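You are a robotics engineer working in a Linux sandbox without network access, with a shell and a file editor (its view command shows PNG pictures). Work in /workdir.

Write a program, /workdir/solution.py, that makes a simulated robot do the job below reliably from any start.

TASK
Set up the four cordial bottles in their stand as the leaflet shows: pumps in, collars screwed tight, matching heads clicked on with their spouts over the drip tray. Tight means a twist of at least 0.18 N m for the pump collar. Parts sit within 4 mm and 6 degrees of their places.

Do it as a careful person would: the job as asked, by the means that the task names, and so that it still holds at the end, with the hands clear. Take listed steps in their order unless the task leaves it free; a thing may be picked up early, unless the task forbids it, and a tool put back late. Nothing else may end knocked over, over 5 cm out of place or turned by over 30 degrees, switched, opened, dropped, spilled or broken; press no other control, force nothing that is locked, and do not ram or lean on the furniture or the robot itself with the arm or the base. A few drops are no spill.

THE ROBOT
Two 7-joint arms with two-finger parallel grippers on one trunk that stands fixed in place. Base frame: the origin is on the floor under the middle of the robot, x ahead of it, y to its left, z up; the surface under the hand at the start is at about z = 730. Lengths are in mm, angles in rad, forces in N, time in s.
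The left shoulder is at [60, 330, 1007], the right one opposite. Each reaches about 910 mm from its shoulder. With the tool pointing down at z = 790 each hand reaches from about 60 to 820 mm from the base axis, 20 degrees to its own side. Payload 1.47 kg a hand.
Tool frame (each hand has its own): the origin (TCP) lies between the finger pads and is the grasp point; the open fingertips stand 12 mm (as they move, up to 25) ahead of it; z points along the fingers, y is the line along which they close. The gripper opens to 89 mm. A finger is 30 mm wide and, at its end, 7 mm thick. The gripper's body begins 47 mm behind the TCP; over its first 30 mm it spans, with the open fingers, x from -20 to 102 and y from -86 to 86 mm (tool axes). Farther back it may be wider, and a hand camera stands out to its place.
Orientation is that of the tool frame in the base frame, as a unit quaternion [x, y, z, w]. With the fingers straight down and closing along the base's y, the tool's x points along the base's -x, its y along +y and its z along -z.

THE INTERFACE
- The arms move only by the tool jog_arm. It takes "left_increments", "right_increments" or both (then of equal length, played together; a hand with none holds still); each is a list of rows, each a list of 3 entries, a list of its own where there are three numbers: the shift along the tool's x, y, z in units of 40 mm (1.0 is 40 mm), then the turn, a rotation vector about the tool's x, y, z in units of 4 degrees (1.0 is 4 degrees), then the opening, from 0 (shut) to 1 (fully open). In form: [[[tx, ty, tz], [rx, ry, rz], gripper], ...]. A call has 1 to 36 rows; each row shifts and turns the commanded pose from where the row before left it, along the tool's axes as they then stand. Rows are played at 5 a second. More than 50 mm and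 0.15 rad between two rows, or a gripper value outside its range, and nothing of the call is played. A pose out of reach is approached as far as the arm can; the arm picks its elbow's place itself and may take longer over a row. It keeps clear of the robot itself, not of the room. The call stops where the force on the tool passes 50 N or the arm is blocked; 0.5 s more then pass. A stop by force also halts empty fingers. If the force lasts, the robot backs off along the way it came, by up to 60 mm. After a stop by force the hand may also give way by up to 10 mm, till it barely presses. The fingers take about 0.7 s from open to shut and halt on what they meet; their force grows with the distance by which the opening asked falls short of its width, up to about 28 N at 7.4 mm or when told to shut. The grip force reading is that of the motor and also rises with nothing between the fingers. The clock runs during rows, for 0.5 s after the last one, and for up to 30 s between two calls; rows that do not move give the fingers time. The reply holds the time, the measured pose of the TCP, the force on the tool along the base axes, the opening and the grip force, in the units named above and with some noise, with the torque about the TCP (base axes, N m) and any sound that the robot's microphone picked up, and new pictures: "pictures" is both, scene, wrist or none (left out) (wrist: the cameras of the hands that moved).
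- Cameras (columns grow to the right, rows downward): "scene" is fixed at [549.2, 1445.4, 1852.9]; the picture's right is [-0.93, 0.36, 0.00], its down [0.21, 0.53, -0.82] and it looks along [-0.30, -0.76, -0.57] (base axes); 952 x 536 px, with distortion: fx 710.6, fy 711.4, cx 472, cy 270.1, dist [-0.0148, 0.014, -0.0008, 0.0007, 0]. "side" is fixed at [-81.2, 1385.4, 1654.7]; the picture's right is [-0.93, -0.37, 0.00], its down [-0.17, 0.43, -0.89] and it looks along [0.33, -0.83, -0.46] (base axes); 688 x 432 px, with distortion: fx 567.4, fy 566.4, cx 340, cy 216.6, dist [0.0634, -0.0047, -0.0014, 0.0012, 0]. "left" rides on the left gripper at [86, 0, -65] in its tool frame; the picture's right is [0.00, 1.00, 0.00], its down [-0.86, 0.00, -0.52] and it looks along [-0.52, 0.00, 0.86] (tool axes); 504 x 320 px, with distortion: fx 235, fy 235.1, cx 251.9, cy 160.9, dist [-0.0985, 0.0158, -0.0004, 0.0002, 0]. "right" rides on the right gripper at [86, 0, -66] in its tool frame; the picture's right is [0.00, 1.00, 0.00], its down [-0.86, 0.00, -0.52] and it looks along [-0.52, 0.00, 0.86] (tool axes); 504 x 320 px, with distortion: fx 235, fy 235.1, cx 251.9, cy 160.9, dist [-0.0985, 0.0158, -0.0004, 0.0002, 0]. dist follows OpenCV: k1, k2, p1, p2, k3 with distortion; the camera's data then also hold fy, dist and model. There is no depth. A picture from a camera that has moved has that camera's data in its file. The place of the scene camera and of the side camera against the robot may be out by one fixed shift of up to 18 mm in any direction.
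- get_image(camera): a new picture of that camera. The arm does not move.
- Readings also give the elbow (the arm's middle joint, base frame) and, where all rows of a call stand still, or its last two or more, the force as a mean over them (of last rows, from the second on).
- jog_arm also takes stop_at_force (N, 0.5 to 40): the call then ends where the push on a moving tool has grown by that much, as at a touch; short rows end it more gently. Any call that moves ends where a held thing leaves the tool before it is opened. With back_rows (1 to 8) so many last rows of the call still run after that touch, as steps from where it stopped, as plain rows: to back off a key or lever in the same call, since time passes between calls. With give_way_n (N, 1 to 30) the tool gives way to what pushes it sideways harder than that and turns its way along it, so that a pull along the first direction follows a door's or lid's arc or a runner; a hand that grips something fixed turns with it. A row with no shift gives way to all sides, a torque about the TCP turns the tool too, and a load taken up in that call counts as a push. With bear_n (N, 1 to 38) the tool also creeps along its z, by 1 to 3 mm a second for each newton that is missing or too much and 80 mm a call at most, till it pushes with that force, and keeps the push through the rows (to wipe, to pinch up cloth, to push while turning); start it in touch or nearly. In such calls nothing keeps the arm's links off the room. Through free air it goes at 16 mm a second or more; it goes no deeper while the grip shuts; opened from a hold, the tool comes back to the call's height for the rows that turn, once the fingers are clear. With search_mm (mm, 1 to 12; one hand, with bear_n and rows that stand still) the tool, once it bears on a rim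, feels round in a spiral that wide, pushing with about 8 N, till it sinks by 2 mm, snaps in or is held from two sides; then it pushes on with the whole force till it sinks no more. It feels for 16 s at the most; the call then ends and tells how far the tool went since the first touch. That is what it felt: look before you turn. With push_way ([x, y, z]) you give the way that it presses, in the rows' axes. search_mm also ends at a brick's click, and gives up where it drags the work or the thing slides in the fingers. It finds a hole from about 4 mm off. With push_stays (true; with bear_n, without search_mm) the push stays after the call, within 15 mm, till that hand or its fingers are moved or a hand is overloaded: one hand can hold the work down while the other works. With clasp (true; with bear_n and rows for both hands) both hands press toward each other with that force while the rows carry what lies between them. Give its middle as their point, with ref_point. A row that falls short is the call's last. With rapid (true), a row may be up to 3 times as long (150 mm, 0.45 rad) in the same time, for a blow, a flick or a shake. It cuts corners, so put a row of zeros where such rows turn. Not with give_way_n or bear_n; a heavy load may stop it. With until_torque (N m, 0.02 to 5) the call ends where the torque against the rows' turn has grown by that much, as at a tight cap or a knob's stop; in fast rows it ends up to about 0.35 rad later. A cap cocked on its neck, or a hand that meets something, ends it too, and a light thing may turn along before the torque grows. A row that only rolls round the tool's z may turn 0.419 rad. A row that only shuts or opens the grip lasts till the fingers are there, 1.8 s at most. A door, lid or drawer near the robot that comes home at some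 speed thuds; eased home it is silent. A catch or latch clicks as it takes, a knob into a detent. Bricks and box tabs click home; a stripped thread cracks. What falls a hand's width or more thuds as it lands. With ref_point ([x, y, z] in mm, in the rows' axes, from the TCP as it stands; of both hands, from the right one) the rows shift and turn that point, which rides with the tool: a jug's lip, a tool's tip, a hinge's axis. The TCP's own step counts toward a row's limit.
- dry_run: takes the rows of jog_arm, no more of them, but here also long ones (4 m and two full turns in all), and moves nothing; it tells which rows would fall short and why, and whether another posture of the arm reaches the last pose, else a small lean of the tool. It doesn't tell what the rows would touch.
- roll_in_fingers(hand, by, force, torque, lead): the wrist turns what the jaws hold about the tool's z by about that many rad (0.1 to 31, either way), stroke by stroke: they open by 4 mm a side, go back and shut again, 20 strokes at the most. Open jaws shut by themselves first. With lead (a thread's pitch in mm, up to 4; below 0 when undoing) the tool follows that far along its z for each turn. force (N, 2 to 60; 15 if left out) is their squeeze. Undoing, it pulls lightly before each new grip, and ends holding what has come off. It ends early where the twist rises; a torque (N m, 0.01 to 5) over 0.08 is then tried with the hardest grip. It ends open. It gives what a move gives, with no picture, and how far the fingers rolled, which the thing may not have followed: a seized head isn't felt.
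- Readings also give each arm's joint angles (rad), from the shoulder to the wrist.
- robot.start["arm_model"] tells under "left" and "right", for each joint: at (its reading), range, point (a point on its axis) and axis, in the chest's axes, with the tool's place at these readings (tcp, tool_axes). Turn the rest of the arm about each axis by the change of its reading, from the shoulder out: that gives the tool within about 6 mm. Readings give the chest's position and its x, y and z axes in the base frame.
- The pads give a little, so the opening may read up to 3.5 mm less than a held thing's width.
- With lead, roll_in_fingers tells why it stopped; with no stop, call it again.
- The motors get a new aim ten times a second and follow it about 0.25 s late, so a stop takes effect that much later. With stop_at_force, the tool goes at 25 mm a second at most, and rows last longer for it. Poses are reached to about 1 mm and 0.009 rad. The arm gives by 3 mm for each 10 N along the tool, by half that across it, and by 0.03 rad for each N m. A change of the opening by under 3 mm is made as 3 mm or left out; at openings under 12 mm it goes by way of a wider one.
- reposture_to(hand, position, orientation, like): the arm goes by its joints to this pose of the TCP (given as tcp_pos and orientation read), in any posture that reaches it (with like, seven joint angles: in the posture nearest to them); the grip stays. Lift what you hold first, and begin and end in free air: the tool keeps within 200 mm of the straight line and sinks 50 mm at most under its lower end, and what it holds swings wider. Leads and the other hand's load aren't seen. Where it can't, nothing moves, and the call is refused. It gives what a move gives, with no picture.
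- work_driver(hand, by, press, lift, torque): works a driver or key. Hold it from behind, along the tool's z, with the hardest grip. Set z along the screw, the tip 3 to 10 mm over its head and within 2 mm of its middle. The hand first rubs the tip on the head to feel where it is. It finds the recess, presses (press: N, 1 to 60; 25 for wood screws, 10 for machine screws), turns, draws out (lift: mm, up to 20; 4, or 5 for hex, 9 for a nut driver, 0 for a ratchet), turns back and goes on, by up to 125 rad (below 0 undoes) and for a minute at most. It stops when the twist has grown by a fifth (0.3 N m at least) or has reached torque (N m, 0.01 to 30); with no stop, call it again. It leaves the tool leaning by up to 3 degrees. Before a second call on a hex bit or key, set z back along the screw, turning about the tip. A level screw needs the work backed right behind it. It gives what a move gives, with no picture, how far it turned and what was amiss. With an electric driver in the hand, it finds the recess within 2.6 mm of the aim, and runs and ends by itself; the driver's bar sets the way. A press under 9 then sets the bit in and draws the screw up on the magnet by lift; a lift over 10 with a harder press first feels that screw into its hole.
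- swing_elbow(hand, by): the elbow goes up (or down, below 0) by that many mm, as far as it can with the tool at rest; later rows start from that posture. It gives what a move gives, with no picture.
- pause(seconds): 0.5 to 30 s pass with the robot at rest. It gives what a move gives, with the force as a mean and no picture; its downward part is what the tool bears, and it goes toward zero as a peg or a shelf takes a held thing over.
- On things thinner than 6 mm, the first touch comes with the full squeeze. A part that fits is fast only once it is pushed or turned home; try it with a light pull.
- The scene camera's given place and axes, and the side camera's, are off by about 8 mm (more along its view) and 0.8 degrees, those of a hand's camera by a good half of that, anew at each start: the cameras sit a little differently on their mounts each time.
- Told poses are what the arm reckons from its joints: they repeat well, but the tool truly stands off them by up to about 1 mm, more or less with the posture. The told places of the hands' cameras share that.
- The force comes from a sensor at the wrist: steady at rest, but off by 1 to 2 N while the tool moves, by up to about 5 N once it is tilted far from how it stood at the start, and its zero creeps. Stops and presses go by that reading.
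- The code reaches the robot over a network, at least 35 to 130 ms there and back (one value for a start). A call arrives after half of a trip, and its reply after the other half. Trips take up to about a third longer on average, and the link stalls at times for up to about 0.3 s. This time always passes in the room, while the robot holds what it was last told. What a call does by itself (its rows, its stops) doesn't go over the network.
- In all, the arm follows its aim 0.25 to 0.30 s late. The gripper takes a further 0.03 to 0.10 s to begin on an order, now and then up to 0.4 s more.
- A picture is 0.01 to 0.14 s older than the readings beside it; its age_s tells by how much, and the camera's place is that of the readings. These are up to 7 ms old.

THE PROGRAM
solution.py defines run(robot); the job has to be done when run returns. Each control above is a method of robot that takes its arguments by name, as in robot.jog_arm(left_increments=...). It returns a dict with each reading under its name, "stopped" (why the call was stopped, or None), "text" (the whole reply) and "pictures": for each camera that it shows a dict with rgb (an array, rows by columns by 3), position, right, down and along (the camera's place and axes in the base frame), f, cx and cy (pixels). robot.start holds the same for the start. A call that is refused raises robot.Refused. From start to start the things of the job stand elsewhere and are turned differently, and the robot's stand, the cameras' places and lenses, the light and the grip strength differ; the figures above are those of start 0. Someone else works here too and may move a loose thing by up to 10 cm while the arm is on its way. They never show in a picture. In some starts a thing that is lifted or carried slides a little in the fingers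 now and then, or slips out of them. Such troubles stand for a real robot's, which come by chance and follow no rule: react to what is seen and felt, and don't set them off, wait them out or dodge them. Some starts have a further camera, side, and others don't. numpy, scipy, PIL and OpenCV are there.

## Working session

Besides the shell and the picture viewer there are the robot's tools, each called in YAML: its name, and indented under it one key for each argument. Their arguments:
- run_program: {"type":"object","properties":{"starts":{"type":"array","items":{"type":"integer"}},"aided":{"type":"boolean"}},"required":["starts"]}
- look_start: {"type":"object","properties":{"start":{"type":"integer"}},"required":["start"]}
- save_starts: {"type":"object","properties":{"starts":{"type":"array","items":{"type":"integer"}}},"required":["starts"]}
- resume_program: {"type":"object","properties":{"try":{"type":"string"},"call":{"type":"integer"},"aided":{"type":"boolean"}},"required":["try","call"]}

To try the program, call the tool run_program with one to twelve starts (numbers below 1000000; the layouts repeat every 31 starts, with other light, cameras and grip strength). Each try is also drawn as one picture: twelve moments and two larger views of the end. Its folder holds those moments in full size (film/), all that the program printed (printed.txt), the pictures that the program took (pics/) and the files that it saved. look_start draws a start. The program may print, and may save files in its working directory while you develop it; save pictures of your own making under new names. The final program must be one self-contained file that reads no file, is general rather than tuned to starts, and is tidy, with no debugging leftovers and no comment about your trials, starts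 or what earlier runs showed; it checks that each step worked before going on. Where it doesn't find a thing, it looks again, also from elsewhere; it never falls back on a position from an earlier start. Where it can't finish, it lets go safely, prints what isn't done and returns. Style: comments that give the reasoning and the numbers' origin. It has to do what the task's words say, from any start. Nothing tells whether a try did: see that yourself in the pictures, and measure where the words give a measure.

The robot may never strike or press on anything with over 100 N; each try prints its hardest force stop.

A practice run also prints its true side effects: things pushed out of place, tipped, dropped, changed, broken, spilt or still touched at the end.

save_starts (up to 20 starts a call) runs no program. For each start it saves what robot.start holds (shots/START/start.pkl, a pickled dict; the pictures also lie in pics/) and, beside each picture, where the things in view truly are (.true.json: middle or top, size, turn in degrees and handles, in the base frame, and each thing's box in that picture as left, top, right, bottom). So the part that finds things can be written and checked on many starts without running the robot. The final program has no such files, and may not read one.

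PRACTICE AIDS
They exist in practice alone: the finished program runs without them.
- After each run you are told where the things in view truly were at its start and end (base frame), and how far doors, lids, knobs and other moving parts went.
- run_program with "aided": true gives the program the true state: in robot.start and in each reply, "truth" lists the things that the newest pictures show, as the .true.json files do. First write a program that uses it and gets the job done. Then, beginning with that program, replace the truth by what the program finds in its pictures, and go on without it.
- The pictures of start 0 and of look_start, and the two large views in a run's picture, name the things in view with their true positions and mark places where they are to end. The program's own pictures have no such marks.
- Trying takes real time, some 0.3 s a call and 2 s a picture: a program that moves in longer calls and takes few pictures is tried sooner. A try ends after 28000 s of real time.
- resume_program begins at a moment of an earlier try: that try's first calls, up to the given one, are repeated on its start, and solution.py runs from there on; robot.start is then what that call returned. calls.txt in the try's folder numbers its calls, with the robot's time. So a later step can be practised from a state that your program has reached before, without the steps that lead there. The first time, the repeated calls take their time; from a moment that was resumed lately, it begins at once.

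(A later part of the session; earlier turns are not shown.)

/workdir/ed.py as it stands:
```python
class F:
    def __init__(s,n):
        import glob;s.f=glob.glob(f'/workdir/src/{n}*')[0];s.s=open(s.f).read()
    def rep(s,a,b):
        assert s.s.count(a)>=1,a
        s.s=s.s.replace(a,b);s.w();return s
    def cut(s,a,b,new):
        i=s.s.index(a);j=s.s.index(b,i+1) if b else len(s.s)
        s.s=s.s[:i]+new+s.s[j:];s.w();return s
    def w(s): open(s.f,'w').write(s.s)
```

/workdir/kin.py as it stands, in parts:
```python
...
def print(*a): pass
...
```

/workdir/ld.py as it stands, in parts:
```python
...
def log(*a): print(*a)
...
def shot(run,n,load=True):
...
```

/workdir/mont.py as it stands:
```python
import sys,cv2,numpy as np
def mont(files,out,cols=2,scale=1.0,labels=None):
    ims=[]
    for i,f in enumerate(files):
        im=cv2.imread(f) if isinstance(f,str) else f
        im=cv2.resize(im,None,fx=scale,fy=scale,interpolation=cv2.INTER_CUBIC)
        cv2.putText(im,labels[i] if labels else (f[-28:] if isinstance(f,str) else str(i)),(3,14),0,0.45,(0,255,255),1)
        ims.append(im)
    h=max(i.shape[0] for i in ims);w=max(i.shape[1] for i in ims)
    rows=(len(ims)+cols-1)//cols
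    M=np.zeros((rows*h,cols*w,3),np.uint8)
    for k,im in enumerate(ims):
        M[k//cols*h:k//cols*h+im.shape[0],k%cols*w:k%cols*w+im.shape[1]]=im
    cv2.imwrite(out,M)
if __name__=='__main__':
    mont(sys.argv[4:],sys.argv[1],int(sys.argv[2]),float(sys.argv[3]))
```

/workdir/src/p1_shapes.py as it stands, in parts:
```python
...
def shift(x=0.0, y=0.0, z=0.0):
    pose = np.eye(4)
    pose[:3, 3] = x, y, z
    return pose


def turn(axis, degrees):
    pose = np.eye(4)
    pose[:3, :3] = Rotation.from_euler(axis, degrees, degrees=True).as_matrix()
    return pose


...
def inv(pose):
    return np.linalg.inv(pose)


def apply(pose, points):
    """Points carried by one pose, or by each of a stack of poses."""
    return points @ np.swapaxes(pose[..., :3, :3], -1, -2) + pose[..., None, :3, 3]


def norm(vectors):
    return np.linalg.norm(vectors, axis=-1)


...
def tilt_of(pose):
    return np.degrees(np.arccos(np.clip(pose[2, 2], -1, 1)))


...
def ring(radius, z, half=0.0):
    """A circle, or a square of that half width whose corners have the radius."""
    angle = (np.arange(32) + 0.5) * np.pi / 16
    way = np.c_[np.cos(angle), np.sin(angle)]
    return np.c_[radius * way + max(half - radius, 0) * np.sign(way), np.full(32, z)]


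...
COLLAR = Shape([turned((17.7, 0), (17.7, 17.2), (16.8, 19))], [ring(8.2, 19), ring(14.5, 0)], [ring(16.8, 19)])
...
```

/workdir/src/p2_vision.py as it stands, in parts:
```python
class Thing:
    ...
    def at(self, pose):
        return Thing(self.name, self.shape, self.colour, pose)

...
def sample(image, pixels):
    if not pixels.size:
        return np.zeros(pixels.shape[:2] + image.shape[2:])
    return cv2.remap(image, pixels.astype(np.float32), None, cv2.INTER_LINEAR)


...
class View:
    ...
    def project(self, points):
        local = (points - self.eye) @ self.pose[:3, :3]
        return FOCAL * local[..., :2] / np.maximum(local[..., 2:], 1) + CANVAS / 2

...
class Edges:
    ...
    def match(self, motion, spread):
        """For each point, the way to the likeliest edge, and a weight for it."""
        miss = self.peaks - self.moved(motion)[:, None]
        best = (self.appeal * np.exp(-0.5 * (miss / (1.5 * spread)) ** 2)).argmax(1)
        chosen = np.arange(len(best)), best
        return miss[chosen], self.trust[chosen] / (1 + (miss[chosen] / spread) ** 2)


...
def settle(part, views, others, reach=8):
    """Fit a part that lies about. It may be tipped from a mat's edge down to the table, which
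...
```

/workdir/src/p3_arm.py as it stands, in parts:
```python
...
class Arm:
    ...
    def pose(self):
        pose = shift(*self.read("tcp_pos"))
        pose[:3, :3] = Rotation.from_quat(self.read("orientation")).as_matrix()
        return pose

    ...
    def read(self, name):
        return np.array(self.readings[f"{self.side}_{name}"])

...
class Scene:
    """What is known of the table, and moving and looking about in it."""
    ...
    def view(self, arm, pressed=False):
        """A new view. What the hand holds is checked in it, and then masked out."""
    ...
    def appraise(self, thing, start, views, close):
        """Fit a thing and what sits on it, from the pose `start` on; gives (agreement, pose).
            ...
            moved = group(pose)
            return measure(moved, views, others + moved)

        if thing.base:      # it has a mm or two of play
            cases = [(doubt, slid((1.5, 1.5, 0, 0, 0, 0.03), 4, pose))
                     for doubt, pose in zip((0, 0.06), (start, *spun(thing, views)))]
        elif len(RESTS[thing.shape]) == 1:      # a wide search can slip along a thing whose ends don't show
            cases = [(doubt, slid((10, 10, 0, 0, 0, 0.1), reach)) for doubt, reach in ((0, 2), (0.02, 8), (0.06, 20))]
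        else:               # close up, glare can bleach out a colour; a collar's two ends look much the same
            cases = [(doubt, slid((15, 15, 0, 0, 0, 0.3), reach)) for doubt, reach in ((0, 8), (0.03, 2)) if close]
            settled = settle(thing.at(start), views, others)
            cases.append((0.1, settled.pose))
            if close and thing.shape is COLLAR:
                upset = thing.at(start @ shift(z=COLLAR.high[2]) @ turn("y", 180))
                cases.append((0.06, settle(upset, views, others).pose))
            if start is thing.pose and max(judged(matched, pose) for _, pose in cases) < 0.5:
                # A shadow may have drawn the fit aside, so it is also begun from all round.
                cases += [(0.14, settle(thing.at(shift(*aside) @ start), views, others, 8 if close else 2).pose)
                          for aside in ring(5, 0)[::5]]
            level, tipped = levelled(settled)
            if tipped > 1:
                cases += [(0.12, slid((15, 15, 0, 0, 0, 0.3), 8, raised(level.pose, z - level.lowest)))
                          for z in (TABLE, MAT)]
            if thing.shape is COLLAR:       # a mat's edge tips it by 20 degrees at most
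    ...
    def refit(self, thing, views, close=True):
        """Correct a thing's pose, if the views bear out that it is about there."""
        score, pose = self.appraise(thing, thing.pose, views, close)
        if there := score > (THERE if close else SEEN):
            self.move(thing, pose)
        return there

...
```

```bash
cd /workdir; cat ld.py; cat ov.py; grep -h -E 'refit#[0-9]+ collar .* 73[0-9]\.[0-9] .*tilt 1[0-9][0-9]' runs/*/log.txt -H | cut -c1-130 | awk -F: '{print $1}' | uniq -c
```

```text
# offline access to dev-run shots
import os;os.environ["OMP_NUM_THREADS"]=os.environ["OPENBLAS_NUM_THREADS"]="1"
import pickle,glob,time,sys
exec(open('/workdir/dv.py').read().replace('p[12]*','p[1-9]*'))
np.set_printoptions(suppress=True, linewidth=200, legacy="1.25")
def log(*a): print(*a)
def dev_fit(*a): pass
def dev_hold(*a): pass
def blank():
    return [Thing("stand", STAND, "brown"), Thing("pump rack", RACK, "edge"),Thing("leaflet", LEAFLET, "white")]+[Thing(c+" bottle",BOTTLE,c) for c in COLS]+[Thing("pump",PUMP,"white") for c in COLS]+[Thing(c+" head",HEAD,c) for c in COLS]+[Thing("collar",COLLAR,"black") for c in COLS]
def shot(run,n,load=True):
    d=glob.glob(f'/workdir/runs/{run}')[0];D=pickle.load(open(f'{d}/s{n:04d}.pkl','rb'))
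    if D['mount'] is None:
        for f in sorted(glob.glob(d+'/s0*.pkl')):
            E=pickle.load(open(f,'rb'))
            if E['side']==D['side'] and E['mount'] is not None: D['mount'],D['gain']=E['mount'],E['gain'];break
    P=D['P'];P['rgb']=cv2.imdecode(P['rgb'],1);T=blank()
    for t,p in zip(T,D['things']): t.pose=p
    hand=Thing('hand',hand_shape(round(D['w'])),None,D['pose'])
    v=View(P,D['pose']@D['mount'],[hand]+([T[D['load']]] if load and D['load'] is not None else []),D['gain'])
    v.D=D;v.T=T;v.true=true_things(D['truth']) if D['truth'] else [];v.n=n;v.hand=hand
    return v
def shots(run): return [int(f[-8:-4]) for f in sorted(glob.glob(glob.glob(f'/workdir/runs/{run}')[0]+'/s[0-9]*.pkl'))]
def ps(p): return "None" if p is None else "(%.1f %.1f %.1f y%.1f t%.1f)" % (*p[:3, 3], yaw_of(p), tilt_of(p))
if __name__=='__main__':
    # ld.py run k [t|b|n] n n n
    ims=[]
    for n in sys.argv[4:]:
        v=shot(sys.argv[1],int(n));ims.append(draw(v,{'t':v.true,'b':[t for t in v.T if t.pose is not None],'n':[]}[sys.argv[3]],float(sys.argv[2])))
    mont(ims,'/workdir/v/a.png',2 if len(ims)<5 else 3,1,sys.argv[4:])
import sys,glob
from mont import mont
d=glob.glob('/workdir/runs/'+sys.argv[1])[0]
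mont([f'{d}/o{int(n):03d}.jpg' for n in sys.argv[2:]],'/workdir/v/a.png',min(5,len(sys.argv)-2),1,sys.argv[2:])
      1 runs/028_start135/log.txt
      8 runs/029_start39/log.txt
     10 runs/029_start46/log.txt
```

```bash
cd /workdir && sed -n 30,420p src/p2_vision.py
```

```text
# ---------------------------------------------------------------- pictures

FOCAL, CANVAS = 235.0, np.array([568, 352])     # pinhole that holds a hand camera's picture
PINHOLE = np.array([[FOCAL, 0, CANVAS[0] / 2], [0, FOCAL, CANVAS[1] / 2], [0, 0, 1]])


def sample(image, pixels):
    if not pixels.size:
        return np.zeros(pixels.shape[:2] + image.shape[2:])
    return cv2.remap(image, pixels.astype(np.float32), None, cv2.INTER_LINEAR)


def ramp(value, zero, one):
    return np.clip((value - zero) / (one - zero), 0, 1)


class View:
    """A hand camera's picture, rid of lens distortion, with the camera's pose."""

    def __init__(self, picture, pose, blockers, gain=1.0):
        lens = np.array([[picture["f"], 0, picture["cx"]],
                         [0, picture.get("fy", picture["f"]), picture["cy"]], [0, 0, 1]])
        source = cv2.initUndistortRectifyMap(lens, np.array(picture.get("dist", np.zeros(5))),
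                                             None, PINHOLE, CANVAS, cv2.CV_32FC2)[0]
        rgb = np.float32(picture["rgb"]) / 255
        self.rgb = cv2.remap(rgb, source, None, cv2.INTER_CUBIC, borderMode=cv2.BORDER_REPLICATE)
        self.pose, self.gain = pose, gain
        self.masks = {}
        # The palm can show in the lowest rows.
        self.clear = sample(np.ones(rgb.shape[:2], np.uint8)[:-20], source)
        for thing in blockers:
            self.clear &= 1 - self.silhouette(thing)
        self.clear = cv2.erode(self.clear, np.ones((5, 5), np.uint8))

    @property
    def eye(self):
        return self.pose[:3, 3]

    def project(self, points):
        local = (points - self.eye) @ self.pose[:3, :3]
        return FOCAL * local[..., :2] / np.maximum(local[..., 2:], 1) + CANVAS / 2

    def ahead(self, points):
        """Those of the points that lie well in front of the camera."""
        return points[(points - self.eye) @ self.pose[:3, 2] > 0.2 * norm(points - self.eye) + 12]

    def silhouette(self, thing):
        image = np.zeros(CANVAS[::-1], np.uint8)
        for solid in thing.shape.solids:
            points = self.ahead(apply(thing.pose, solid.points))
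            if len(points):
                hull = cv2.convexHull(np.int32(16 * self.project(points)))
                cv2.fillConvexPoly(image, hull, 1, shift=4)
        return image

    def depth(self, things):
        """The distance from the camera to the nearest of the things, for each pixel."""
        image = np.full(CANVAS[::-1], 1e4, np.float32)
        for thing in things:
            rows, columns = np.nonzero(self.silhouette(thing))
            rays = np.c_[np.c_[columns, rows] - CANVAS / 2, np.full(len(rows), FOCAL)]
            near = thing.nearness(self.eye, apply(self.pose, rays / norm(rays)[:, None]), 1.0)
            image[rows, columns] = np.minimum(image[rows, columns], 1 / (near + 1e-4))
        return image

    def mask(self, colour):
        """How much each pixel looks like that colour, from 0 to 1."""
        if colour not in self.masks:
            self.masks[colour] = np.float32(colour_mask(self.rgb * self.gain, colour))
        return self.masks[colour]


def colour_mask(rgb, colour):
    """The limits lie between the colours as measured with the table's wood at WOOD:
    hue 3 red, 26 the stand, 35 the table, 47 yellow, 139 green, 181 teal."""
    rgb = np.float32(np.clip(cv2.GaussianBlur(rgb, None, 0.5), 0.01, None))
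    hue, saturation, value = cv2.split(cv2.cvtColor(rgb, cv2.COLOR_RGB2HSV))

    def band(centre, half, fade):
        return ramp(abs(wrap(hue - centre)), half + fade, half) * ramp(value * saturation, 0.04, 0.09)

    # Grey things differ from their background only by degree, so these masks are slopes.
    if colour == "black":
        return 1.6 * ramp(np.log(value), -0.3, -3.0) * ramp(value * saturation, 0.2, 0.07)
    if colour == "white":
        return ramp(np.log(rgb.min(2)), -1.3, -0.1) * ramp(saturation, 0.5, 0.2)
    if colour == "pale":        # white, also in shade or tinged by light from the wood
        return ramp(saturation - 0.1 * band(42, 12, 8), 0.26, 0.16) * ramp(value, 0.15, 0.25)
    if colour == "edge":
        step = cv2.morphologyEx(rgb, cv2.MORPH_GRADIENT, np.ones((3, 3), np.uint8))
        return ramp(norm(step), 0.05, 0.15) * cv2.dilate(ramp(saturation, 0.25, 0.15), None)
    if colour == "yellow":      # near the wood in hue, but far purer
        pure = ramp((rgb[..., 1] - rgb[..., 2]) / value, 0.42, 0.54) * band(50, 12, 5)
        return np.maximum(pure, band(56, 11, 4) * ramp(saturation, 0.25, 0.4))
    centre, half, fade, pale = {"red": (0, 10, 6, 0.25), "brown": (24, 5, 3, 0.25),
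                                "green": (132, 24, 8, 0.15), "teal": (181, 14, 8, 0.15)}[colour]
    return band(centre, half, fade) * ramp(saturation, pale, pale + 0.2)


WOOD = np.array([0.68, 0.55, 0.36])


def white_balance(views):
    """Gains that bring the table's wood, the brighter and redder half of what the
    views show at table height, to WOOD."""
    grid = np.stack(np.meshgrid(np.arange(380, 720, 8), np.arange(-550, 600, 8), TABLE), -1)[:, :, 0]
    rgb = np.vstack([sample(v.rgb, v.project(grid))[sample(v.clear, v.project(grid)) > 0]
                     for v in views])
    rgb = rgb[rgb[:, 1] > np.percentile(rgb[:, 1], 30)]
    redness = rgb[:, 0] / (rgb[:, 2] + 0.01)
    return WOOD / np.median(rgb[redness > np.median(redness)], axis=0)


def outline(thing, view, others=()):
    """Points 2 px apart on a thing's visible edges, with their normals in the
    picture, and whether they are on its border against the background."""
    points, normals = [np.zeros((0, 3))], [np.zeros((0, 2))]
    lines = [*thing.shape.lines, *(thing.shape.fine if norm(thing.middle - view.eye) < 200 else ())]
    for corners, solid in [(solid.points, True) for solid in thing.shape.solids] + [(line, False) for line in lines]:
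        corners = view.ahead(apply(thing.pose, corners))
        if len(corners) < 4:
            continue
        pixels = view.project(corners)
        order = cv2.convexHull(np.float32(pixels), returnPoints=False)[:, 0] if solid \
            else np.arange(len(corners))
        order = np.r_[order, order[0]]
        sides = np.diff(pixels[order], axis=0)
        length = np.r_[0, np.cumsum(norm(sides) + 1e-6)]
        along = np.arange(0, length[-1], 2.0)
        points.append(np.stack([np.interp(along, length, c) for c in corners[order].T], 1))
        normals.append(sides[np.searchsorted(length, along, "right") - 1, ::-1] * (1, -1))
    points, normals = np.vstack(points), np.vstack(normals)
    normals /= norm(normals)[:, None] + 1e-9

    seen = sample(view.clear, view.project(points)[None])[0] > 0
    seen &= thing.nearness(view.eye, points, -0.15) < 1
    for other in others:
        if other is not thing and in_front(other, thing, view):
            seen &= other.nearness(view.eye, points, 1.0) < 1.02
    points, normals = points[seen], normals[seen]
    beside = points + normals @ view.pose[:3, :2].T * 1.5 / FOCAL * norm(points - view.eye)[:, None]
    return points, normals, thing.nearness(view.eye, beside, 0) == 0


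def in_front(other, thing, view):
    ray, offset = thing.middle - view.eye, other.middle - view.eye
    part = np.clip(offset @ ray / (ray @ ray), 0, 1)
    return norm(offset - part * ray) < other.radius + part * thing.radius


# ---------------------------------------------------------------- fitting

class Edges:
    """Edge strength in a picture along the normals through a thing's outline."""

    def __init__(self, thing, view, others, reach, by_colour=False):
        self.view = view
        points, normals, border = outline(thing, view, others)
        glare = thing.shape is COLLAR and norm(thing.middle - view.eye) < 260   # as bright as the mat
        pale = by_colour and thing.shape is PUMP                                # it hardly differs from grey
        by_colour = by_colour and not glare and thing.colour not in ("edge", "white")
        keep = border if by_colour else np.ones(len(points), bool)
        self.points, self.normals, self.start = points[keep], normals[keep], view.project(points[keep])
        self.offsets = np.arange(-reach - 1, reach + 1.1, 0.5)
        if not keep.any():
            return
        taps = np.arange(-reach - 1.5, reach + 1.6, 0.5)
        pixels = self.start[:, None] + taps[:, None] * self.normals[:, None]
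        tangents = self.normals[:, None, ::-1] * (0.7, -0.7)
        image = view.mask(thing.colour) if by_colour else view.rgb
        values = sum(sample(image, pixels + k * tangents) for k in (-1, 0, 1)) / 3
        fall = values[:, :-2] - values[:, 2:]
        self.strength = 0.2 * np.maximum(fall, 0) if by_colour else norm(fall)
        before, here, after = self.strength[:, :-2], self.strength[:, 1:-1], self.strength[:, 2:]
        peak = (here > before) & (here >= after)
        self.peaks = self.offsets[1:-1] + peak * 0.25 * (after - before) \
            / np.maximum(2 * here - before - after, 1e-6)
        # Grain makes steps of up to 0.02 a pixel; from 0.06 on, an edge is plain.
        self.trust = peak * here ** 2 / (here ** 2 + 0.04 ** 2)
        self.appeal = peak * here ** 0.7
        if pale:
            self.trust *= sample(view.mask("pale"), pixels[:, 2:-2] - 2 * self.normals[:, None])

    def moved(self, motion):
        return ((self.view.project(apply(motion, self.points)) - self.start) * self.normals).sum(-1)

    def match(self, motion, spread):
        """For each point, the way to the likeliest edge, and a weight for it."""
        miss = self.peaks - self.moved(motion)[:, None]
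        best = (self.appeal * np.exp(-0.5 * (miss / (1.5 * spread)) ** 2)).argmax(1)
        chosen = np.arange(len(best)), best
        return miss[chosen], self.trust[chosen] / (1 + (miss[chosen] / spread) ** 2)


def fit(sights, frame, sigma, others=(), reach=8):
    """The motion that brings things onto the edges in pictures. `sights` pairs views
    with things at their expected poses, which they may leave together by about `sigma`
    along and about the axes of `frame`. The search narrows from `reach` pixels: first to
    the border of a thing's colour, which is hard to mistake, then to the sharp edges."""
    nudges = np.array([0.05] * 3 + [5e-4] * 3)
    step, prior = np.zeros(6), np.diag(1 / np.square(np.maximum(sigma, 1e-5)))
    first = sights[0][1][0]
    if first.shape in (PUMP, COLLAR):       # their turn about their own axis can't be seen
        prior[3:, 3:] += 1e8 * np.outer(*[first.pose[:3, 2] @ frame[:3, :3]] * 2)

    def motion(step):
        return frame @ from_step(step) @ inv(frame)

    for pixels in (r for r in (30, 20, 13, 8, 4, 2, 1.2) if r <= reach):
        start, edges = motion(step), []
        for view, things in sights:
            moved = [thing.at(start @ thing.pose) for thing in things]
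            edges += [Edges(thing, view, [*others, *moved], pixels, pixels > 2) for thing in moved]
        edges = [e for e in edges if len(e.points)]
        for spread in pixels * np.array([0.8, 0.6, 0.45, 0.35]) if edges else ():
            motions = np.array([motion(step + d) for d in np.vstack([np.zeros(6), np.diag(nudges)])]) @ inv(start)
            moved = np.hstack([e.moved(motions) for e in edges])
            slope = (moved[1:] - moved[0]) / nudges[:, None]
            miss, weight = np.hstack([e.match(motions[0], spread) for e in edges])
            weight /= max(spread, 1) ** 2
            step += np.linalg.solve(slope * weight @ slope.T + prior, slope * weight @ miss - prior @ step)
    return motion(step)


def fitted(thing, views, frame, sigma, others=(), reach=8):
    return thing.at(fit([(view, [thing]) for view in views], frame, sigma, others, reach) @ thing.pose)


def matched(things, views, others, by_colour=False):
    """The share of the outline of one or more things that lies on edges, or on their colours'
    borders. A match on one side only, as along a mat's edge, is discounted, and twenty
    points count as missed, so that a mere glimpse proves little."""
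    total, count = 0.0, 20
    for thing, view in itertools.product(np.atleast_1d(things), views):
        edges = Edges(thing, view, others, 2, by_colour)
        if len(edges.points):
            weight = edges.match(np.eye(4), 1.3 if by_colour else 0.8)[1]
            total += max(weight.sum() - norm((weight - weight.mean()) @ edges.normals), 0)
            count += len(weight)
    return total / count


def agreement(things, views, others):
    """From 0 to 1, how well both edges and colours bear out that the things are there."""
    return np.sqrt(matched(things, views, others) * matched(things, views, others, True))


def spun(part, views, span=180):
    """A fit loses a head's thin spout if that is 10 degrees off. So where the colour shows
    the spout in another direction, this gives the head's pose turned that way, in a list."""
    if part.shape is not HEAD:
        return []
    yaws, votes = np.arange(-span, span, 2), 0
    poses = np.array([part.pose @ turn("z", yaw) for yaw in yaws])
    for view, (aside, weight) in itertools.product(views, ((0, 2), (-7, -1), (7, -1))):
        pixels = view.project(apply(poses, np.linspace((aside, -26, 19), (aside, -50, 18.3), 9)))
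        votes += weight * (sample(view.mask(part.colour), pixels) * sample(view.clear, pixels)).sum(1)
    return [poses[np.argmax(votes)]] if abs(yaws[np.argmax(votes)]) > 4 else []


def levelled(part):
    """The part turned into the nearest plain rest, and by how many degrees it is tipped from that."""
    upward = max((rest[2, :3] for rest, _ in RESTS[part.shape]), key=lambda up: up @ part.pose[2, :3])
    level = Rotation.align_vectors([UP], [part.pose[:3, :3] @ upward])[0].as_rotvec()
    return part.at(from_step(np.r_[part.middle, level]) @ shift(*-part.middle) @ part.pose), np.degrees(norm(level))


def settle(part, views, others, reach=8):
    """Fit a part that lies about. It may be tipped from a mat's edge down to the table, which
    makes 11 degrees or more; a fit within 7 degrees of a plain rest is levelled. Pictures
    tell height poorly, so it is only used to choose between the table and a mat."""
    for pixels in (reach, 2):
        part = fitted(part, views, shift(*part.middle), (15, 15, 3, 0.15, 0.15, 0.3), others, pixels)
    level, tipped = levelled(part)
    part = level if tipped < 7 else part
    if part.lowest < MAT + 4:
        part.pose = raised(part.pose, (MAT if part is level and part.lowest > TABLE + 3 else TABLE) - part.lowest)
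    return fitted(part, views, shift(*part.middle), (15, 15, 0, 0, 0, 0.3), others, min(reach, 4))


# ---------------------------------------------------------------- searching

CELL = 4.0
GRID = np.stack(np.meshgrid(np.arange(180, 1140, CELL), np.arange(-760, 800, CELL), indexing="ij"), -1)


@functools.lru_cache(None)
def probes(shape, number):
    """Points in a resting shape and points beside it, as seen from above."""
    rest = RESTS[shape][number][0]
    if shape is RACK:           # grey on grey: known by the edges of its bar alone
        edge = np.array([(x, y, 130) for x in range(-130, 131, 10) for y in (-15, 15)]
                        + [(x, y, 130) for x in (-130, 130) for y in range(-12, 13, 3)])
        return apply(rest, edge), apply(rest, np.vstack([edge * (1.07, 1.6, 1), edge * (0.93, 0.4, 1)]))
    if shape is LEAFLET:        # only its margin is plain white
        margin = np.array([(x, 0, -150) for x in range(-200, 201, 16)]
                          + [(x, 0, z) for x in (-207, 207) for z in range(-140, 0, 14)])
        return [apply(rest @ LEAFLET_LEAN @ shift(z=156), margin * scale) for scale in (1, 1.08)]
    # The stand's tray is not brown, and a pump's thin tube hardly shows.
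    solids = {STAND: shape.solids[:1], PUMP: shape.solids[2 - number:]}.get(shape, shape.solids)
    thing, random = Thing("", Shape(solids), pose=rest), np.random.default_rng(0)
    inner = apply(rest, np.vstack([random.dirichlet(np.full(len(s.points), 2 / len(s.points)),
                                                    48 // len(solids)) @ s.points for s in solids]))
    angle = 2.4 * np.arange(len(inner))

    def walked_out(grow):
        points = inner.copy()
        for _ in range(450):
            within = thing.nearness(1e5 * UP, points, grow) > 0
            points[within, :2] += np.c_[np.cos(angle), np.sin(angle)][within]
        return points

    return np.vstack([inner, walked_out(-1.9)]), walked_out(6)


def search(thing, riders, views, others, wanted, lift):
    """Likely poses for things of this look on the table, or `lift` above it. The pictures
    vote on a grid for the colour, and each way of resting is swept over the votes at all
    turns. Bottles that ride on the thing hide much of it, so their colours count too."""
    depths = [np.where(view.clear, view.depth(others), 0) for view in views]

    @functools.lru_cache(None)
    def votes(colour, z):
        points = np.float32(np.insert(GRID, 2, z, -1))
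        total, count = 0, 0.5   # half a vote against, so that barely seen places lose
        for view, depth in zip(views, depths):
            pixels = view.project(points)
            seen = sample(depth, pixels) > norm(points - view.eye) - 6
            total, count = total + seen * sample(view.mask(colour), pixels), count + seen
        return (np.pad(np.float32(total / count), 75),
                np.pad(np.float32((total + 0.25) / count) ** 2, 75, constant_values=1))

    def mean_vote(points, layer, colour=thing.colour):
        return sum(votes(colour, int(z * CELL))[layer][75 + i:75 + i + len(GRID), 75 + j:75 + j + GRID.shape[1]]
                   for i, j, z in np.int32(np.round(points / CELL))) / len(points)

    for number, (rest, span) in enumerate(RESTS[thing.shape]):
        inner, outer = probes(thing.shape, number)
        middle = inner[:, :2].mean(0)
        peaks = []
        for yaw in np.arange(0, span, np.degrees(2 * CELL / norm(inner[:, :2] - middle).max())):
            spin = turn("z", yaw) @ shift(*-middle, lift)
            score = mean_vote(apply(spin, inner), 0) - np.sqrt(mean_vote(apply(spin, outer), 1))
            for bottle in (rider for rider in riders if rider.shape is BOTTLE):
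                points = apply(spin @ rest @ inv(thing.pose) @ bottle.pose, ring(20, 100)[::4])
                score += mean_vote(points, 0, bottle.colour) / 2
            for _ in range(wanted + 2):
                i, j = np.unravel_index(score.argmax(), score.shape)
                peaks.append((score[i, j], shift(*GRID[i, j]) @ spin))
                cv2.circle(score, (j, i), 6, -9, -1)
        tried = []
        for _, place in sorted(peaks, key=lambda peak: -peak[0]):
            points = apply(place, inner)
            if len(tried) < wanted + 3 and all(norm(points - p).mean() > 25 for p in tried):
                tried.append(points)
                yield place @ rest


def calibrate(views, widths, mount):
    """The camera's true pose on the hand, from how it sees the fingers. It is off the
    told one by some 4 mm and 0.3 degrees along and about each axis."""
    fingers = [[Thing("fingers", Shape(finger_solids(w)), "black", np.eye(4))] for w in widths]
    return inv(fit(list(zip(views, fingers)), mount, [4] * 3 + [0.005] * 3, reach=30)) @ mount


def true_up(views, things, mount):
    """The fingers fix the camera's direction only roughly. Things of known height, seen
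    from opposite sides, correct it. The views are changed to suit."""
    tools = [view.pose @ inv(mount) for view in views]
    for view in views:
        view.pose = mount
    sights = [(view, [thing.at(inv(tool) @ thing.pose) for thing in things]) for view, tool in zip(views, tools)]
    mount = inv(fit(sights, shift(z=10), (0, 0, 0, 0.005, 0.005, 0.005), reach=4)) @ mount
    for view, tool in zip(views, tools):
        view.pose = tool @ mount
    return mount
```

```bash
cd /workdir && grep -h -E 'refit#[0-9]+ collar .* 73[0-9]\.[0-9] .*tilt 1[0-9][0-9]' runs/*/log.txt -H | cut -c1-130; cat > t45.py <<'EOF'
# crops of loose collars, upside down and upright, in close views
exec(open('ld.py').read().split('if __name__')[0])
import re
def crop(v,t,s=64,k=5):
    c=v.project(t.middle);s=70*235/norm(t.middle-v.eye);c0=c-s/2;k=260/s
    im=cv2.warpAffine(np.clip(v.rgb[:,:,::-1],0,1)**.6,np.array([[k,0,-k*c0[0]],[0,k,-k*c0[1]]]),(260,260),flags=cv2.INTER_CUBIC);return np.uint8(np.clip(im,0,1)*255)
def cases(run):
    for l in open(f'runs/{run}/log.txt'):
        m=re.match(r'\[(\d+) .*refit#\d+ collar \((\S+) (\S+) (7[3-5]\S+) .*tilt (\d+)',l)
        if m: yield int(m[1]),np.array([float(m[i]) for i in (2,3,4)]),int(m[5])
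if __name__=='__main__':
    ims=[];lab=[]
    for run in ('028_start135','029_start39','029_start46'):
        C=list(cases(run))
        for n,p,t in [c for c in C if c[2]>100][:4]+[c for c in C if c[2]<5][:2]:
            v=shot(run,n);th=min([x for x in v.T if x.shape is COLLAR and x.pose is not None],key=lambda x:norm(x.middle-p));ims.append(crop(v,th));lab.append('%s %d t%d'%(run[9:],n,t))
    mont(ims,'v/a.png',6,1,lab)
EOF
python3 t45.py
```

```text
runs/028_start135/log.txt:[438 998s]   refit#161 collar (362.8 84.2 730.0 y0.0 t0.0) d [-1.1 -1.2 -3.2] agr 0.5 ERR [-0.2 -1.8  0.
runs/029_start39/log.txt:[407 901s]   refit#139 collar (441.9 -184.0 736.0 y-0.1 t0.0) d [-0.1  0.3 -0. ] agr 0.34 ERR [-0.1 -1.  
runs/029_start39/log.txt:[409 904s]   refit#140 collar (441.5 -184.3 736.0 y-0.1 t0.0) d [-0.4 -0.3  0. ] agr 0.33 ERR [-0.5 -1.3 
runs/029_start39/log.txt:[494 1104s]   refit#171 collar (363.2 281.0 736.0 y-112.4 t0.0) d [-0.5 -0.2 -0. ] agr 0.39 ERR [ 0.2 -1.
runs/029_start39/log.txt:[496 1107s]   refit#172 collar (363.2 280.9 736.0 y-112.4 t0.0) d [-0.1 -0.1 -0. ] agr 0.39 ERR [ 0.2 -1.
runs/029_start39/log.txt:[584 1297s]   refit#203 collar (362.2 282.4 736.0 y-112.3 t0.0) d [-1.4  0.2  0. ] agr 0.47 ERR [-1.8  0.
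runs/029_start39/log.txt:[586 1300s]   refit#204 collar (362.2 282.6 736.0 y-112.3 t0.0) d [-0.1  0.2  0. ] agr 0.47 ERR [-1.8  0.
runs/029_start39/log.txt:[665 1489s]   refit#237 collar (470.1 -229.0 736.0 y-0.0 t0.0) d [-0.9  2.8  0. ] agr 0.42 ERR [-0.9  1. 
runs/029_start39/log.txt:[667 1492s]   refit#238 collar (469.9 -229.0 736.0 y-0.0 t0.0) d [-0.2 -0.   0. ] agr 0.4 ERR [-1.1  1.  
runs/029_start46/log.txt:[495 1162s]   refit#168 collar (502.8 8.9 730.0 y-0.0 t0.0) d [0.6 0.1 0. ] agr 0.42 ERR [0.8 0.9 0.5] ti
runs/029_start46/log.txt:[497 1165s]   refit#169 collar (502.8 8.9 730.0 y-0.0 t0.0) d [ 0.  -0.1  0. ] agr 0.35 ERR [0.8 0.9 0.5]
runs/029_start46/log.txt:[581 1362s]   refit#200 collar (591.0 400.7 736.0 y-176.9 t0.0) d [-1.4 -0.5 -0. ] agr 0.5 ERR [-1.   0.7
runs/029_start46/log.txt:[583 1366s]   refit#201 collar (591.1 400.6 736.0 y-176.9 t0.0) d [ 0.1 -0.1  0. ] agr 0.47 ERR [-0.9  0.
runs/029_start46/log.txt:[666 1561s]   refit#232 collar (524.5 -85.6 736.0 y138.1 t0.0) d [-0.8  0.1  0. ] agr 0.4 ERR [-0.5  0.4 
runs/029_start46/log.txt:[668 1564s]   refit#233 collar (524.4 -85.7 736.0 y138.1 t0.0) d [-0.1 -0.1  0. ] agr 0.37 ERR [-0.6  0.3
runs/029_start46/log.txt:[755 1760s]   refit#264 collar (525.4 -85.6 736.0 y138.1 t0.0) d [-1.1  0.1  0. ] agr 0.39 ERR [-0.6  0.4
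runs/029_start46/log.txt:[757 1763s]   refit#265 collar (525.3 -85.8 736.0 y138.1 t0.0) d [-0.  -0.2 -0. ] agr 0.35 ERR [-0.7  0.2
runs/029_start46/log.txt:[840 1942s]   refit#296 collar (524.5 -85.3 736.0 y138.1 t0.0) d [-1.1  0.3  0. ] agr 0.39 ERR [-0.5  0.7
runs/029_start46/log.txt:[842 1946s]   refit#297 collar (524.4 -85.5 736.0 y138.1 t0.0) d [-0.1 -0.1 -0. ] agr 0.35 ERR [-0.6  0.5
```

View /workdir/v/a.png

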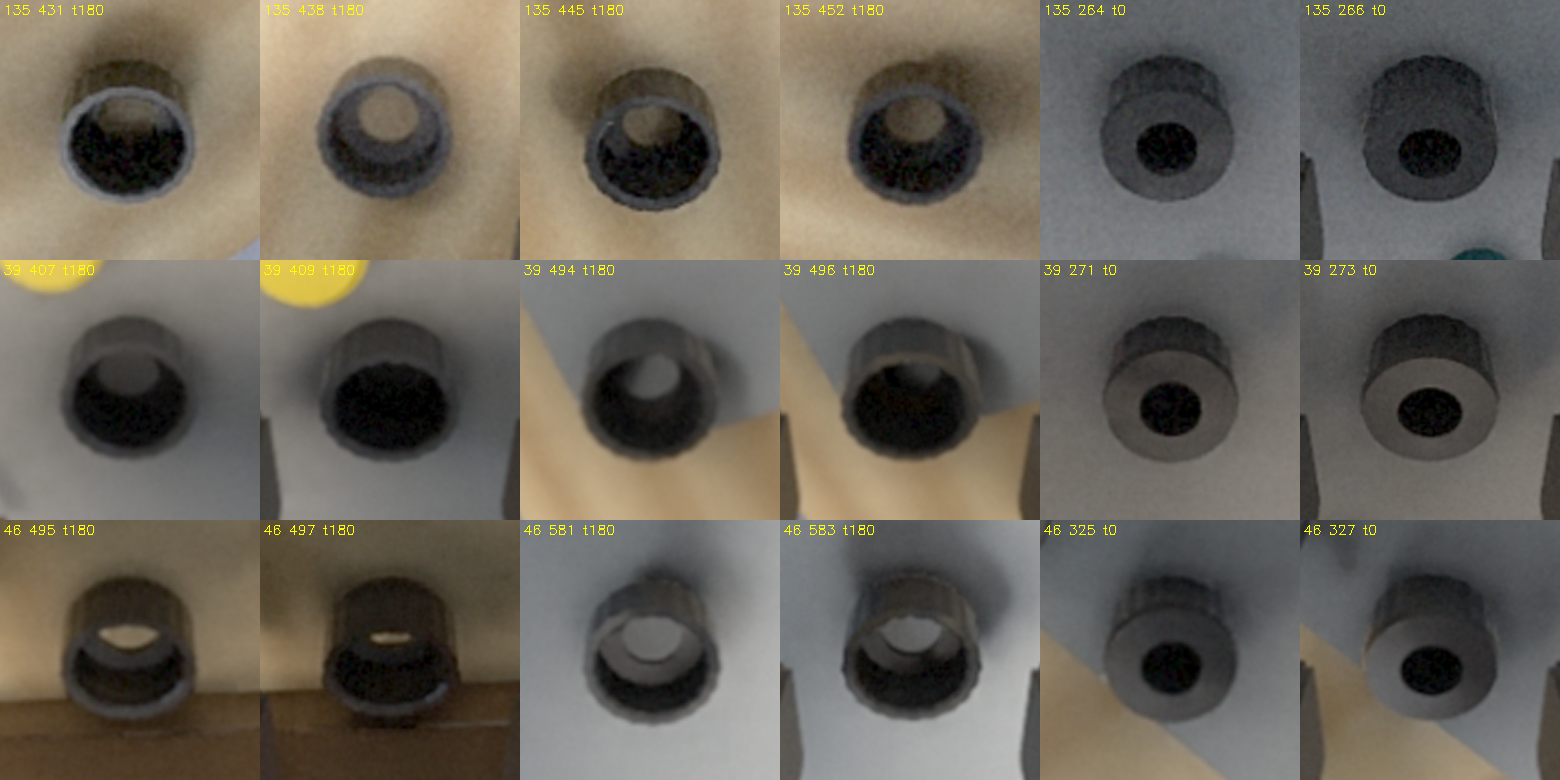

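```bash
cd /workdir && cat > t46.py <<'EOF'
exec(open('t45.py').read().split("if __name__=='__main__':\n    ims=[];lab")[0])
def ends(collar, view):
    eye = apply(inv(collar.pose), view.eye[None])[0]
    top = eye[2] > 0
    px = view.project(apply(collar.pose, np.array([ring(r, 19 * top) for r in (5.5, 11, 12, 16)])))
    light = np.log(sample(view.rgb, px).clip(0).sum(2) + 0.05)
    ok = sample(view.clear, px).all(0)
    return np.mean(ok*np.clip(light[1]-light[0],-.5,.5)), np.mean(ok*np.clip(light[3]-light[2],-.5,.5)), top, abs(eye[2])/norm(eye), norm(eye)
R=[]
for d in sorted(glob.glob('runs/02[0-689]_*')):
    run=d[5:]
    if not os.path.exists(d+'/log.txt'): continue
    for n,p,t in cases(run):
        try: v=shot(run,n)
        except Exception as e: continue
        C=[x for x in v.T if x.shape is COLLAR and x.pose is not None]
        th=min(C,key=lambda x:norm(x.middle-p))
        if tilt_of(th.pose)<30 and p[2]<745: th.pose=shift(*(p-th.pose[:3,3]))@th.pose
        R.append((run,n,t,tilt_of(th.pose),*ends(th,v)))
pickle.dump(R,open('v/ends.pkl','wb'))
up=np.array([r[4]-r[5] for r in R if r[2]<30 and r[3]<30]);print(len(up),np.percentile(up,[0,.5,2,10,50]).round(2))
for r in sorted([r for r in R if r[2]<30],key=lambda r:r[4]-r[5])[:10]+[r for r in R if r[2]>=30]: print(r[:3],np.round(r[3:],2))
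EOF
time python3 t46.py
```

```text
560 [-0.33 -0.24 -0.07  0.26  0.46]
('023_start189', 374, 0) [  0.    -0.31   0.02   1.     0.94 145.67]
('020_start136', 317, 0) [  0.    -0.22   0.08   1.     0.88 191.63]
('020_start136', 352, 0) [  0.    -0.1    0.16   1.     0.87 192.29]
('020_start136', 319, 0) [  0.    -0.15   0.08   1.     0.81 161.15]
('023_start189', 372, 0) [  0.    -0.21   0.02   1.     0.98 176.89]
('028_start234', 417, 0) [  0.    -0.2    0.01   1.     0.97 191.04]
('028_start251', 404, 0) [  0.    -0.21  -0.01   1.     0.94 158.3 ]
('024_start220', 364, 0) [  0.    -0.19   0.     1.     0.95 187.16]
('025_start234', 432, 0) [ 48.69  -0.05   0.12   1.     0.61 188.02]
('025_start234', 428, 0) [119.92   0.06   0.21   0.     0.95 161.95]
('021_start178', 449, 180) [ 11.85  -0.     0.35   1.     0.88 170.21]
('024_start239', 489, 179) [166.4   -0.25   0.2    0.     1.   196.23]
('024_start239', 491, 179) [166.4   -0.32   0.3    0.     1.   159.58]
('028_start135', 431, 180) [  0.     0.27   0.45   1.     0.87 191.12]
('028_start135', 438, 180) [168.24   0.04   0.23   0.     0.83 178.11]
('028_start135', 445, 180) [  0.     0.07   0.32   1.     0.87 190.82]
('028_start135', 452, 180) [180.    -0.18   0.4    0.     0.87 172.79]
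('028_start135', 454, 180) [180.     0.13   0.49   0.     0.79 142.15]
('029_start32', 682, 180) [  0.     0.13   0.46   1.     0.8  173.63]
('029_start32', 687, 180) [180.    -0.16   0.46   0.     0.98 189.62]
('029_start32', 689, 180) [180.     0.1    0.46   0.     0.97 153.34]
('029_start39', 407, 180) [  0.     0.21   0.43   1.     0.88 175.88]
('029_start39', 409, 180) [  0.     0.13   0.5    1.     0.81 146.2 ]
('029_start39', 494, 180) [  0.    -0.05   0.37   1.     0.88 176.96]
('029_start39', 496, 180) [  0.     0.12   0.49   1.     0.81 144.97]
('029_start39', 584, 180) [  0.     0.13   0.33   1.     0.87 176.85]
('029_start39', 586, 180) [  0.     0.17   0.41   1.     0.81 145.19]
('029_start39', 665, 180) [  0.     0.12   0.26   1.     0.87 177.88]
('029_start39', 667, 180) [  0.     0.14   0.43   1.     0.81 144.31]
('029_start46', 495, 180) [  0.     0.09   0.33   1.     0.76 193.95]
('029_start46', 497, 180) [  0.     0.13   0.35   1.     0.69 162.12]
('029_start46', 581, 180) [  0.     0.01   0.23   1.     0.88 192.31]
('029_start46', 583, 180) [  0.     0.24   0.26   1.     0.83 160.22]
('029_start46', 666, 180) [  0.     0.16   0.47   1.     0.88 192.35]
('029_start46', 668, 180) [  0.     0.11   0.49   1.     0.83 160.42]
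('029_start46', 755, 180) [  0.     0.12   0.46   1.     0.88 192.68]
('029_start46', 757, 180) [  0.     0.11   0.5    1.     0.83 159.56]
('029_start46', 840, 180) [  0.     0.12   0.44   1.     0.88 192.2 ]
('029_start46', 842, 180) [  0.     0.1    0.49   1.     0.83 160.6 ]
real	0m5.132s
user	0m5.507s
sys	0m0.397s
```

```bash
cd /workdir && python3 - <<'EOF'
s=open('t46.py').read()
a=s.index('def ends');b=s.index('R=[]')
s=s[:a]+'''def ends(collar, view):
    eye = apply(inv(collar.pose), view.eye[None])[0]
    top = eye[2] > 0
    rings = np.array([ring(r, 19 * top) for r in (6.4, 10, 12.4, 16)])
    best = []
    for aside in itertools.product((-1.3, 0, 1.3), (-1.3, 0, 1.3), [0]):
        px = view.project(apply(collar.pose, rings + aside))
        light = np.log(sample(view.rgb, px).clip(0).sum(2) + 0.05)
        best.append(np.percentile(abs(light[1::2] - light[::2]) * sample(view.clear, px[1::2]), 35, axis=1))
    return *np.max(best, 0), top, abs(eye[2])/norm(eye), norm(eye)
'''+s[b:]
open('t46.py','w').write(s)
EOF
time python3 t46.py
```

```text
560 [-0.09 -0.    0.12  0.28  1.24]
('025_start234', 428, 0) [119.92   0.07   0.17   0.     0.95 161.95]
('025_start234', 468, 0) [ 43.52   0.15   0.25   1.     0.99 149.48]
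('020_start136', 352, 0) [  0.     0.14   0.23   1.     0.87 192.29]
('025_start234', 432, 0) [ 48.69   0.04   0.12   1.     0.61 188.02]
('025_start234', 466, 0) [ 43.52   0.1    0.17   1.     1.   175.25]
('020_start136', 354, 0) [  0.     0.23   0.27   1.     0.81 160.65]
('024_start239', 448, 0) [  0.     0.03   0.05   1.     0.99 166.12]
('024_start239', 339, 0) [  0.     0.04   0.04   1.     1.   173.65]
('020_start136', 317, 0) [  0.     0.2    0.19   1.     0.88 191.63]
('020_start148', 317, 0) [  0.     0.11   0.07   1.     0.98 186.02]
('021_start178', 449, 180) [ 11.85   0.19   0.74   1.     0.88 170.21]
('024_start239', 489, 179) [166.4    0.07   0.36   0.     1.   196.23]
('024_start239', 491, 179) [166.4    0.13   0.4    0.     1.   159.58]
('028_start135', 431, 180) [  0.     0.36   1.68   1.     0.87 191.12]
('028_start135', 438, 180) [168.24   0.15   0.44   0.     0.83 178.11]
('028_start135', 445, 180) [  0.     0.24   1.06   1.     0.87 190.82]
('028_start135', 452, 180) [180.     0.2    1.     0.     0.87 172.79]
('028_start135', 454, 180) [180.     0.25   1.13   0.     0.79 142.15]
('029_start32', 682, 180) [  0.     0.09   1.2    1.     0.8  173.63]
('029_start32', 687, 180) [180.     0.34   0.81   0.     0.98 189.62]
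('029_start32', 689, 180) [180.     0.28   0.89   0.     0.97 153.34]
('029_start39', 407, 180) [  0.     0.18   1.23   1.     0.88 175.88]
('029_start39', 409, 180) [  0.     0.09   1.4    1.     0.81 146.2 ]
('029_start39', 494, 180) [  0.     0.15   0.99   1.     0.88 176.96]
('029_start39', 496, 180) [  0.     0.11   1.31   1.     0.81 144.97]
('029_start39', 584, 180) [  0.     0.22   1.4    1.     0.87 176.85]
('029_start39', 586, 180) [  0.     0.21   0.85   1.     0.81 145.19]
('029_start39', 665, 180) [  0.     0.18   0.78   1.     0.87 177.88]
('029_start39', 667, 180) [  0.     0.15   1.61   1.     0.81 144.31]
('029_start46', 495, 180) [  0.     0.14   0.8    1.     0.76 193.95]
('029_start46', 497, 180) [  0.     0.15   0.51   1.     0.69 162.12]
('029_start46', 581, 180) [  0.     0.18   0.85   1.     0.88 192.31]
('029_start46', 583, 180) [  0.     0.2    0.92   1.     0.83 160.22]
('029_start46', 666, 180) [  0.     0.17   1.27   1.     0.88 192.35]
('029_start46', 668, 180) [  0.     0.11   1.12   1.     0.83 160.42]
('029_start46', 755, 180) [  0.     0.13   1.19   1.     0.88 192.68]
('029_start46', 757, 180) [  0.     0.12   1.24   1.     0.83 159.56]
('029_start46', 840, 180) [  0.     0.14   1.19   1.     0.88 192.2 ]
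('029_start46', 842, 180) [  0.     0.13   1.14   1.     0.83 160.6 ]
real	0m4.379s
user	0m5.345s
sys	0m0.511s
```

```bash
cd /workdir && python3 - <<'EOF'
from ed import F
F('p2').rep('''def levelled(part):
''','''def wrong_end(collar, views):
    """Whether a collar really lies end for end. The outline is the same both ways, but the light steps
    all round the 16 mm hole in its top, or, by over 0.17 more in its logarithm, round the 29 mm mouth."""
    rings = np.array([ring(radius, 0) for radius in (6.4, 10, 12.4, 16)])
    votes = 0.0
    for view in views:
        eye, steps = apply(inv(collar.pose), view.eye[None])[0], []
        for centre in itertools.product((-1.3, 0, 1.3), (-1.3, 0, 1.3), [COLLAR.high[2] * (eye[2] > 0)]):
            pixels = view.project(apply(collar.pose, rings + centre))
            light = np.log(sample(view.rgb, pixels).clip(0).sum(2) + 0.05)
            steps.append(np.percentile(abs(light[1::2] - light[::2]), 35, axis=1))
        hole, mouth = np.max(steps, 0)
        if abs(eye[2]) > 0.4 * norm(eye) and sample(view.clear, pixels).mean() > 0.8:
            votes += np.sign(eye[2]) * (mouth - hole - 0.17)
    return votes > 0


def levelled(part):
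''')
F('p3').rep('''        else:               # close up, glare can bleach out a colour; a collar's two ends look much the same
''','''        else:               # close up, glare can bleach out a colour
''').rep('''            if close and thing.shape is COLLAR:
                upset = thing.at(start @ shift(z=COLLAR.high[2]) @ turn("y", 180))
                cases.append((0.06, settle(upset, views, others).pose))
''','').rep('''        score, pose = self.appraise(thing, thing.pose, views, close)
        if there''','''        score, pose = self.appraise(thing, thing.pose, views, close)
        if close and thing.shape is COLLAR and not thing.base and wrong_end(thing.at(pose), views):
            score, pose = self.appraise(thing, pose @ shift(z=COLLAR.high[2]) @ turn("y", 180), views, close)
        if there''')
EOF
cat > t47.py <<'EOF'
# refit of loose collars in logged close views: is the way up right?
exec(open('t45.py').read().split("if __name__=='__main__':\n    ims=[];lab")[0])
n_=0
for d in sorted(sum((glob.glob('runs/'+g) for g in sys.argv[1:]),[])):
    run=d[5:]
    if not os.path.exists(d+'/log.txt'): continue
    for n,p,t in cases(run):
        try: v=shot(run,n)
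        except Exception as e: continue
        S=Scene.__new__(Scene);S.things=v.T;S.arms=[]
        th=min([x for x in v.T if x.shape is COLLAR and x.pose is not None],key=lambda x:norm(x.middle-p));t0=tilt_of(th.pose);m=th.middle
        ok=S.refit(th,[v]);n_+=1
        tr=min([x for x in v.true if x.shape is COLLAR],key=lambda x:norm(x.middle-p))
        if t>30 or abs(tilt_of(th.pose)-t)>25 or not ok: print(run,n,'true',t,'was %.0f now %.0f'%(t0,tilt_of(th.pose)),ok,(th.middle-tr.middle).round(1),'moved %.1f'%norm(th.middle-m),flush=True)
print(n_)
EOF
(timeout 560 python3 t47.py '02[0-3]_*' > /tmp/a.txt & timeout 560 python3 t47.py '02[4-9]_*' > /tmp/b.txt; wait); cat /tmp/a.txt /tmp/b.txt
```

```text
021_start178 449 true 180 was 12 now 180 True [-1.  -0.4 -0.4] moved 0.8
262Traceback (most recent call last):
  File "/workdir/t47.py", line 13, in <module>
    tr=min([x for x in v.true if x.shape is COLLAR],key=lambda x:norm(x.middle-p))
ValueError: min() iterable argument is empty
```

```bash
cd /workdir && sed -i 's/tr=min(\[x for x in v.true if x.shape is COLLAR\],/tr=min([x for x in v.true if x.shape is COLLAR] or [th],/' t47.py && (timeout 560 python3 t47.py '02[4-6]_*' > /tmp/a.txt 2>&1 & timeout 560 python3 t47.py '02[89]_*' > /tmp/b.txt 2>&1; wait); cat /tmp/a.txt /tmp/b.txt
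```

```text
024_start239 339 true 0 was 0 now 0 False [0. 0. 0.] moved 0.0
024_start239 489 true 179 was 166 now 166 True [0. 0. 0.] moved 3.6
024_start239 491 true 179 was 166 now 166 True [0. 0. 0.] moved 0.1
025_start234 428 true 0 was 120 now 90 True [-4.2  1.4  2.1] moved 3.4
165
028_start135 431 true 180 was 0 now 180 True [-0.5  0.7  0.5] moved 0.9
028_start135 438 true 180 was 168 now 180 True [-0.4 -0.9  0.5] moved 3.5
028_start135 445 true 180 was 0 now 180 True [-0.2  0.7  0.5] moved 2.5
028_start135 452 true 180 was 180 now 180 True [-0.3 -0.6  0.5] moved 1.3
028_start135 454 true 180 was 180 now 180 True [-0.5 -0.6  0.5] moved 0.2
029_start32 682 true 180 was 0 now 180 True [0.1 0.3 0.5] moved 0.8
029_start32 687 true 180 was 180 now 180 True [0.7 0.4 0.5] moved 0.6
029_start32 689 true 180 was 180 now 180 True [0.4 0.3 0.5] moved 0.3
029_start39 407 true 180 was 0 now 180 True [ 0.7 -0.2  0.5] moved 1.4
029_start39 409 true 180 was 0 now 180 True [ 0.1 -0.6  0.5] moved 0.4
029_start39 494 true 180 was 0 now 180 True [ 0.6 -0.   0.5] moved 0.8
029_start39 496 true 180 was 0 now 180 True [ 0.4 -0.3  0.5] moved 0.8
029_start39 584 true 180 was 0 now 180 True [-0.7  0.3  0.5] moved 0.3
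029_start39 586 true 180 was 0 now 180 True [-0.8  0.5  0.5] moved 0.9
029_start39 665 true 180 was 0 now 180 True [-0.4  0.1  0.5] moved 1.9
029_start39 667 true 180 was 0 now 180 True [-0.6 -0.   0.5] moved 1.1
029_start46 495 true 180 was 0 now 180 True [ 0.4 -0.1  0.5] moved 1.0
029_start46 497 true 180 was 0 now 180 True [ 0.5 -0.4  0.5] moved 1.3
029_start46 581 true 180 was 0 now 180 True [0.3 0.8 0.5] moved 0.4
029_start46 583 true 180 was 0 now 180 True [0.5 0.5 0.5] moved 1.6
029_start46 666 true 180 was 0 now 180 True [ 0.5 -0.3  0.5] moved 0.7
029_start46 668 true 180 was 0 now 180 True [ 0.2 -0.1  0.5] moved 0.9
029_start46 755 true 180 was 0 now 180 True [ 0.4 -0.2  0.5] moved 0.6
029_start46 757 true 180 was 0 now 180 True [0.5 0.2 0.5] moved 1.1
029_start46 840 true 180 was 0 now 180 True [0.5 0.  0.5] moved 0.4
029_start46 842 true 180 was 0 now 180 True [0.5 0.4 0.5] moved 1.0
166
```

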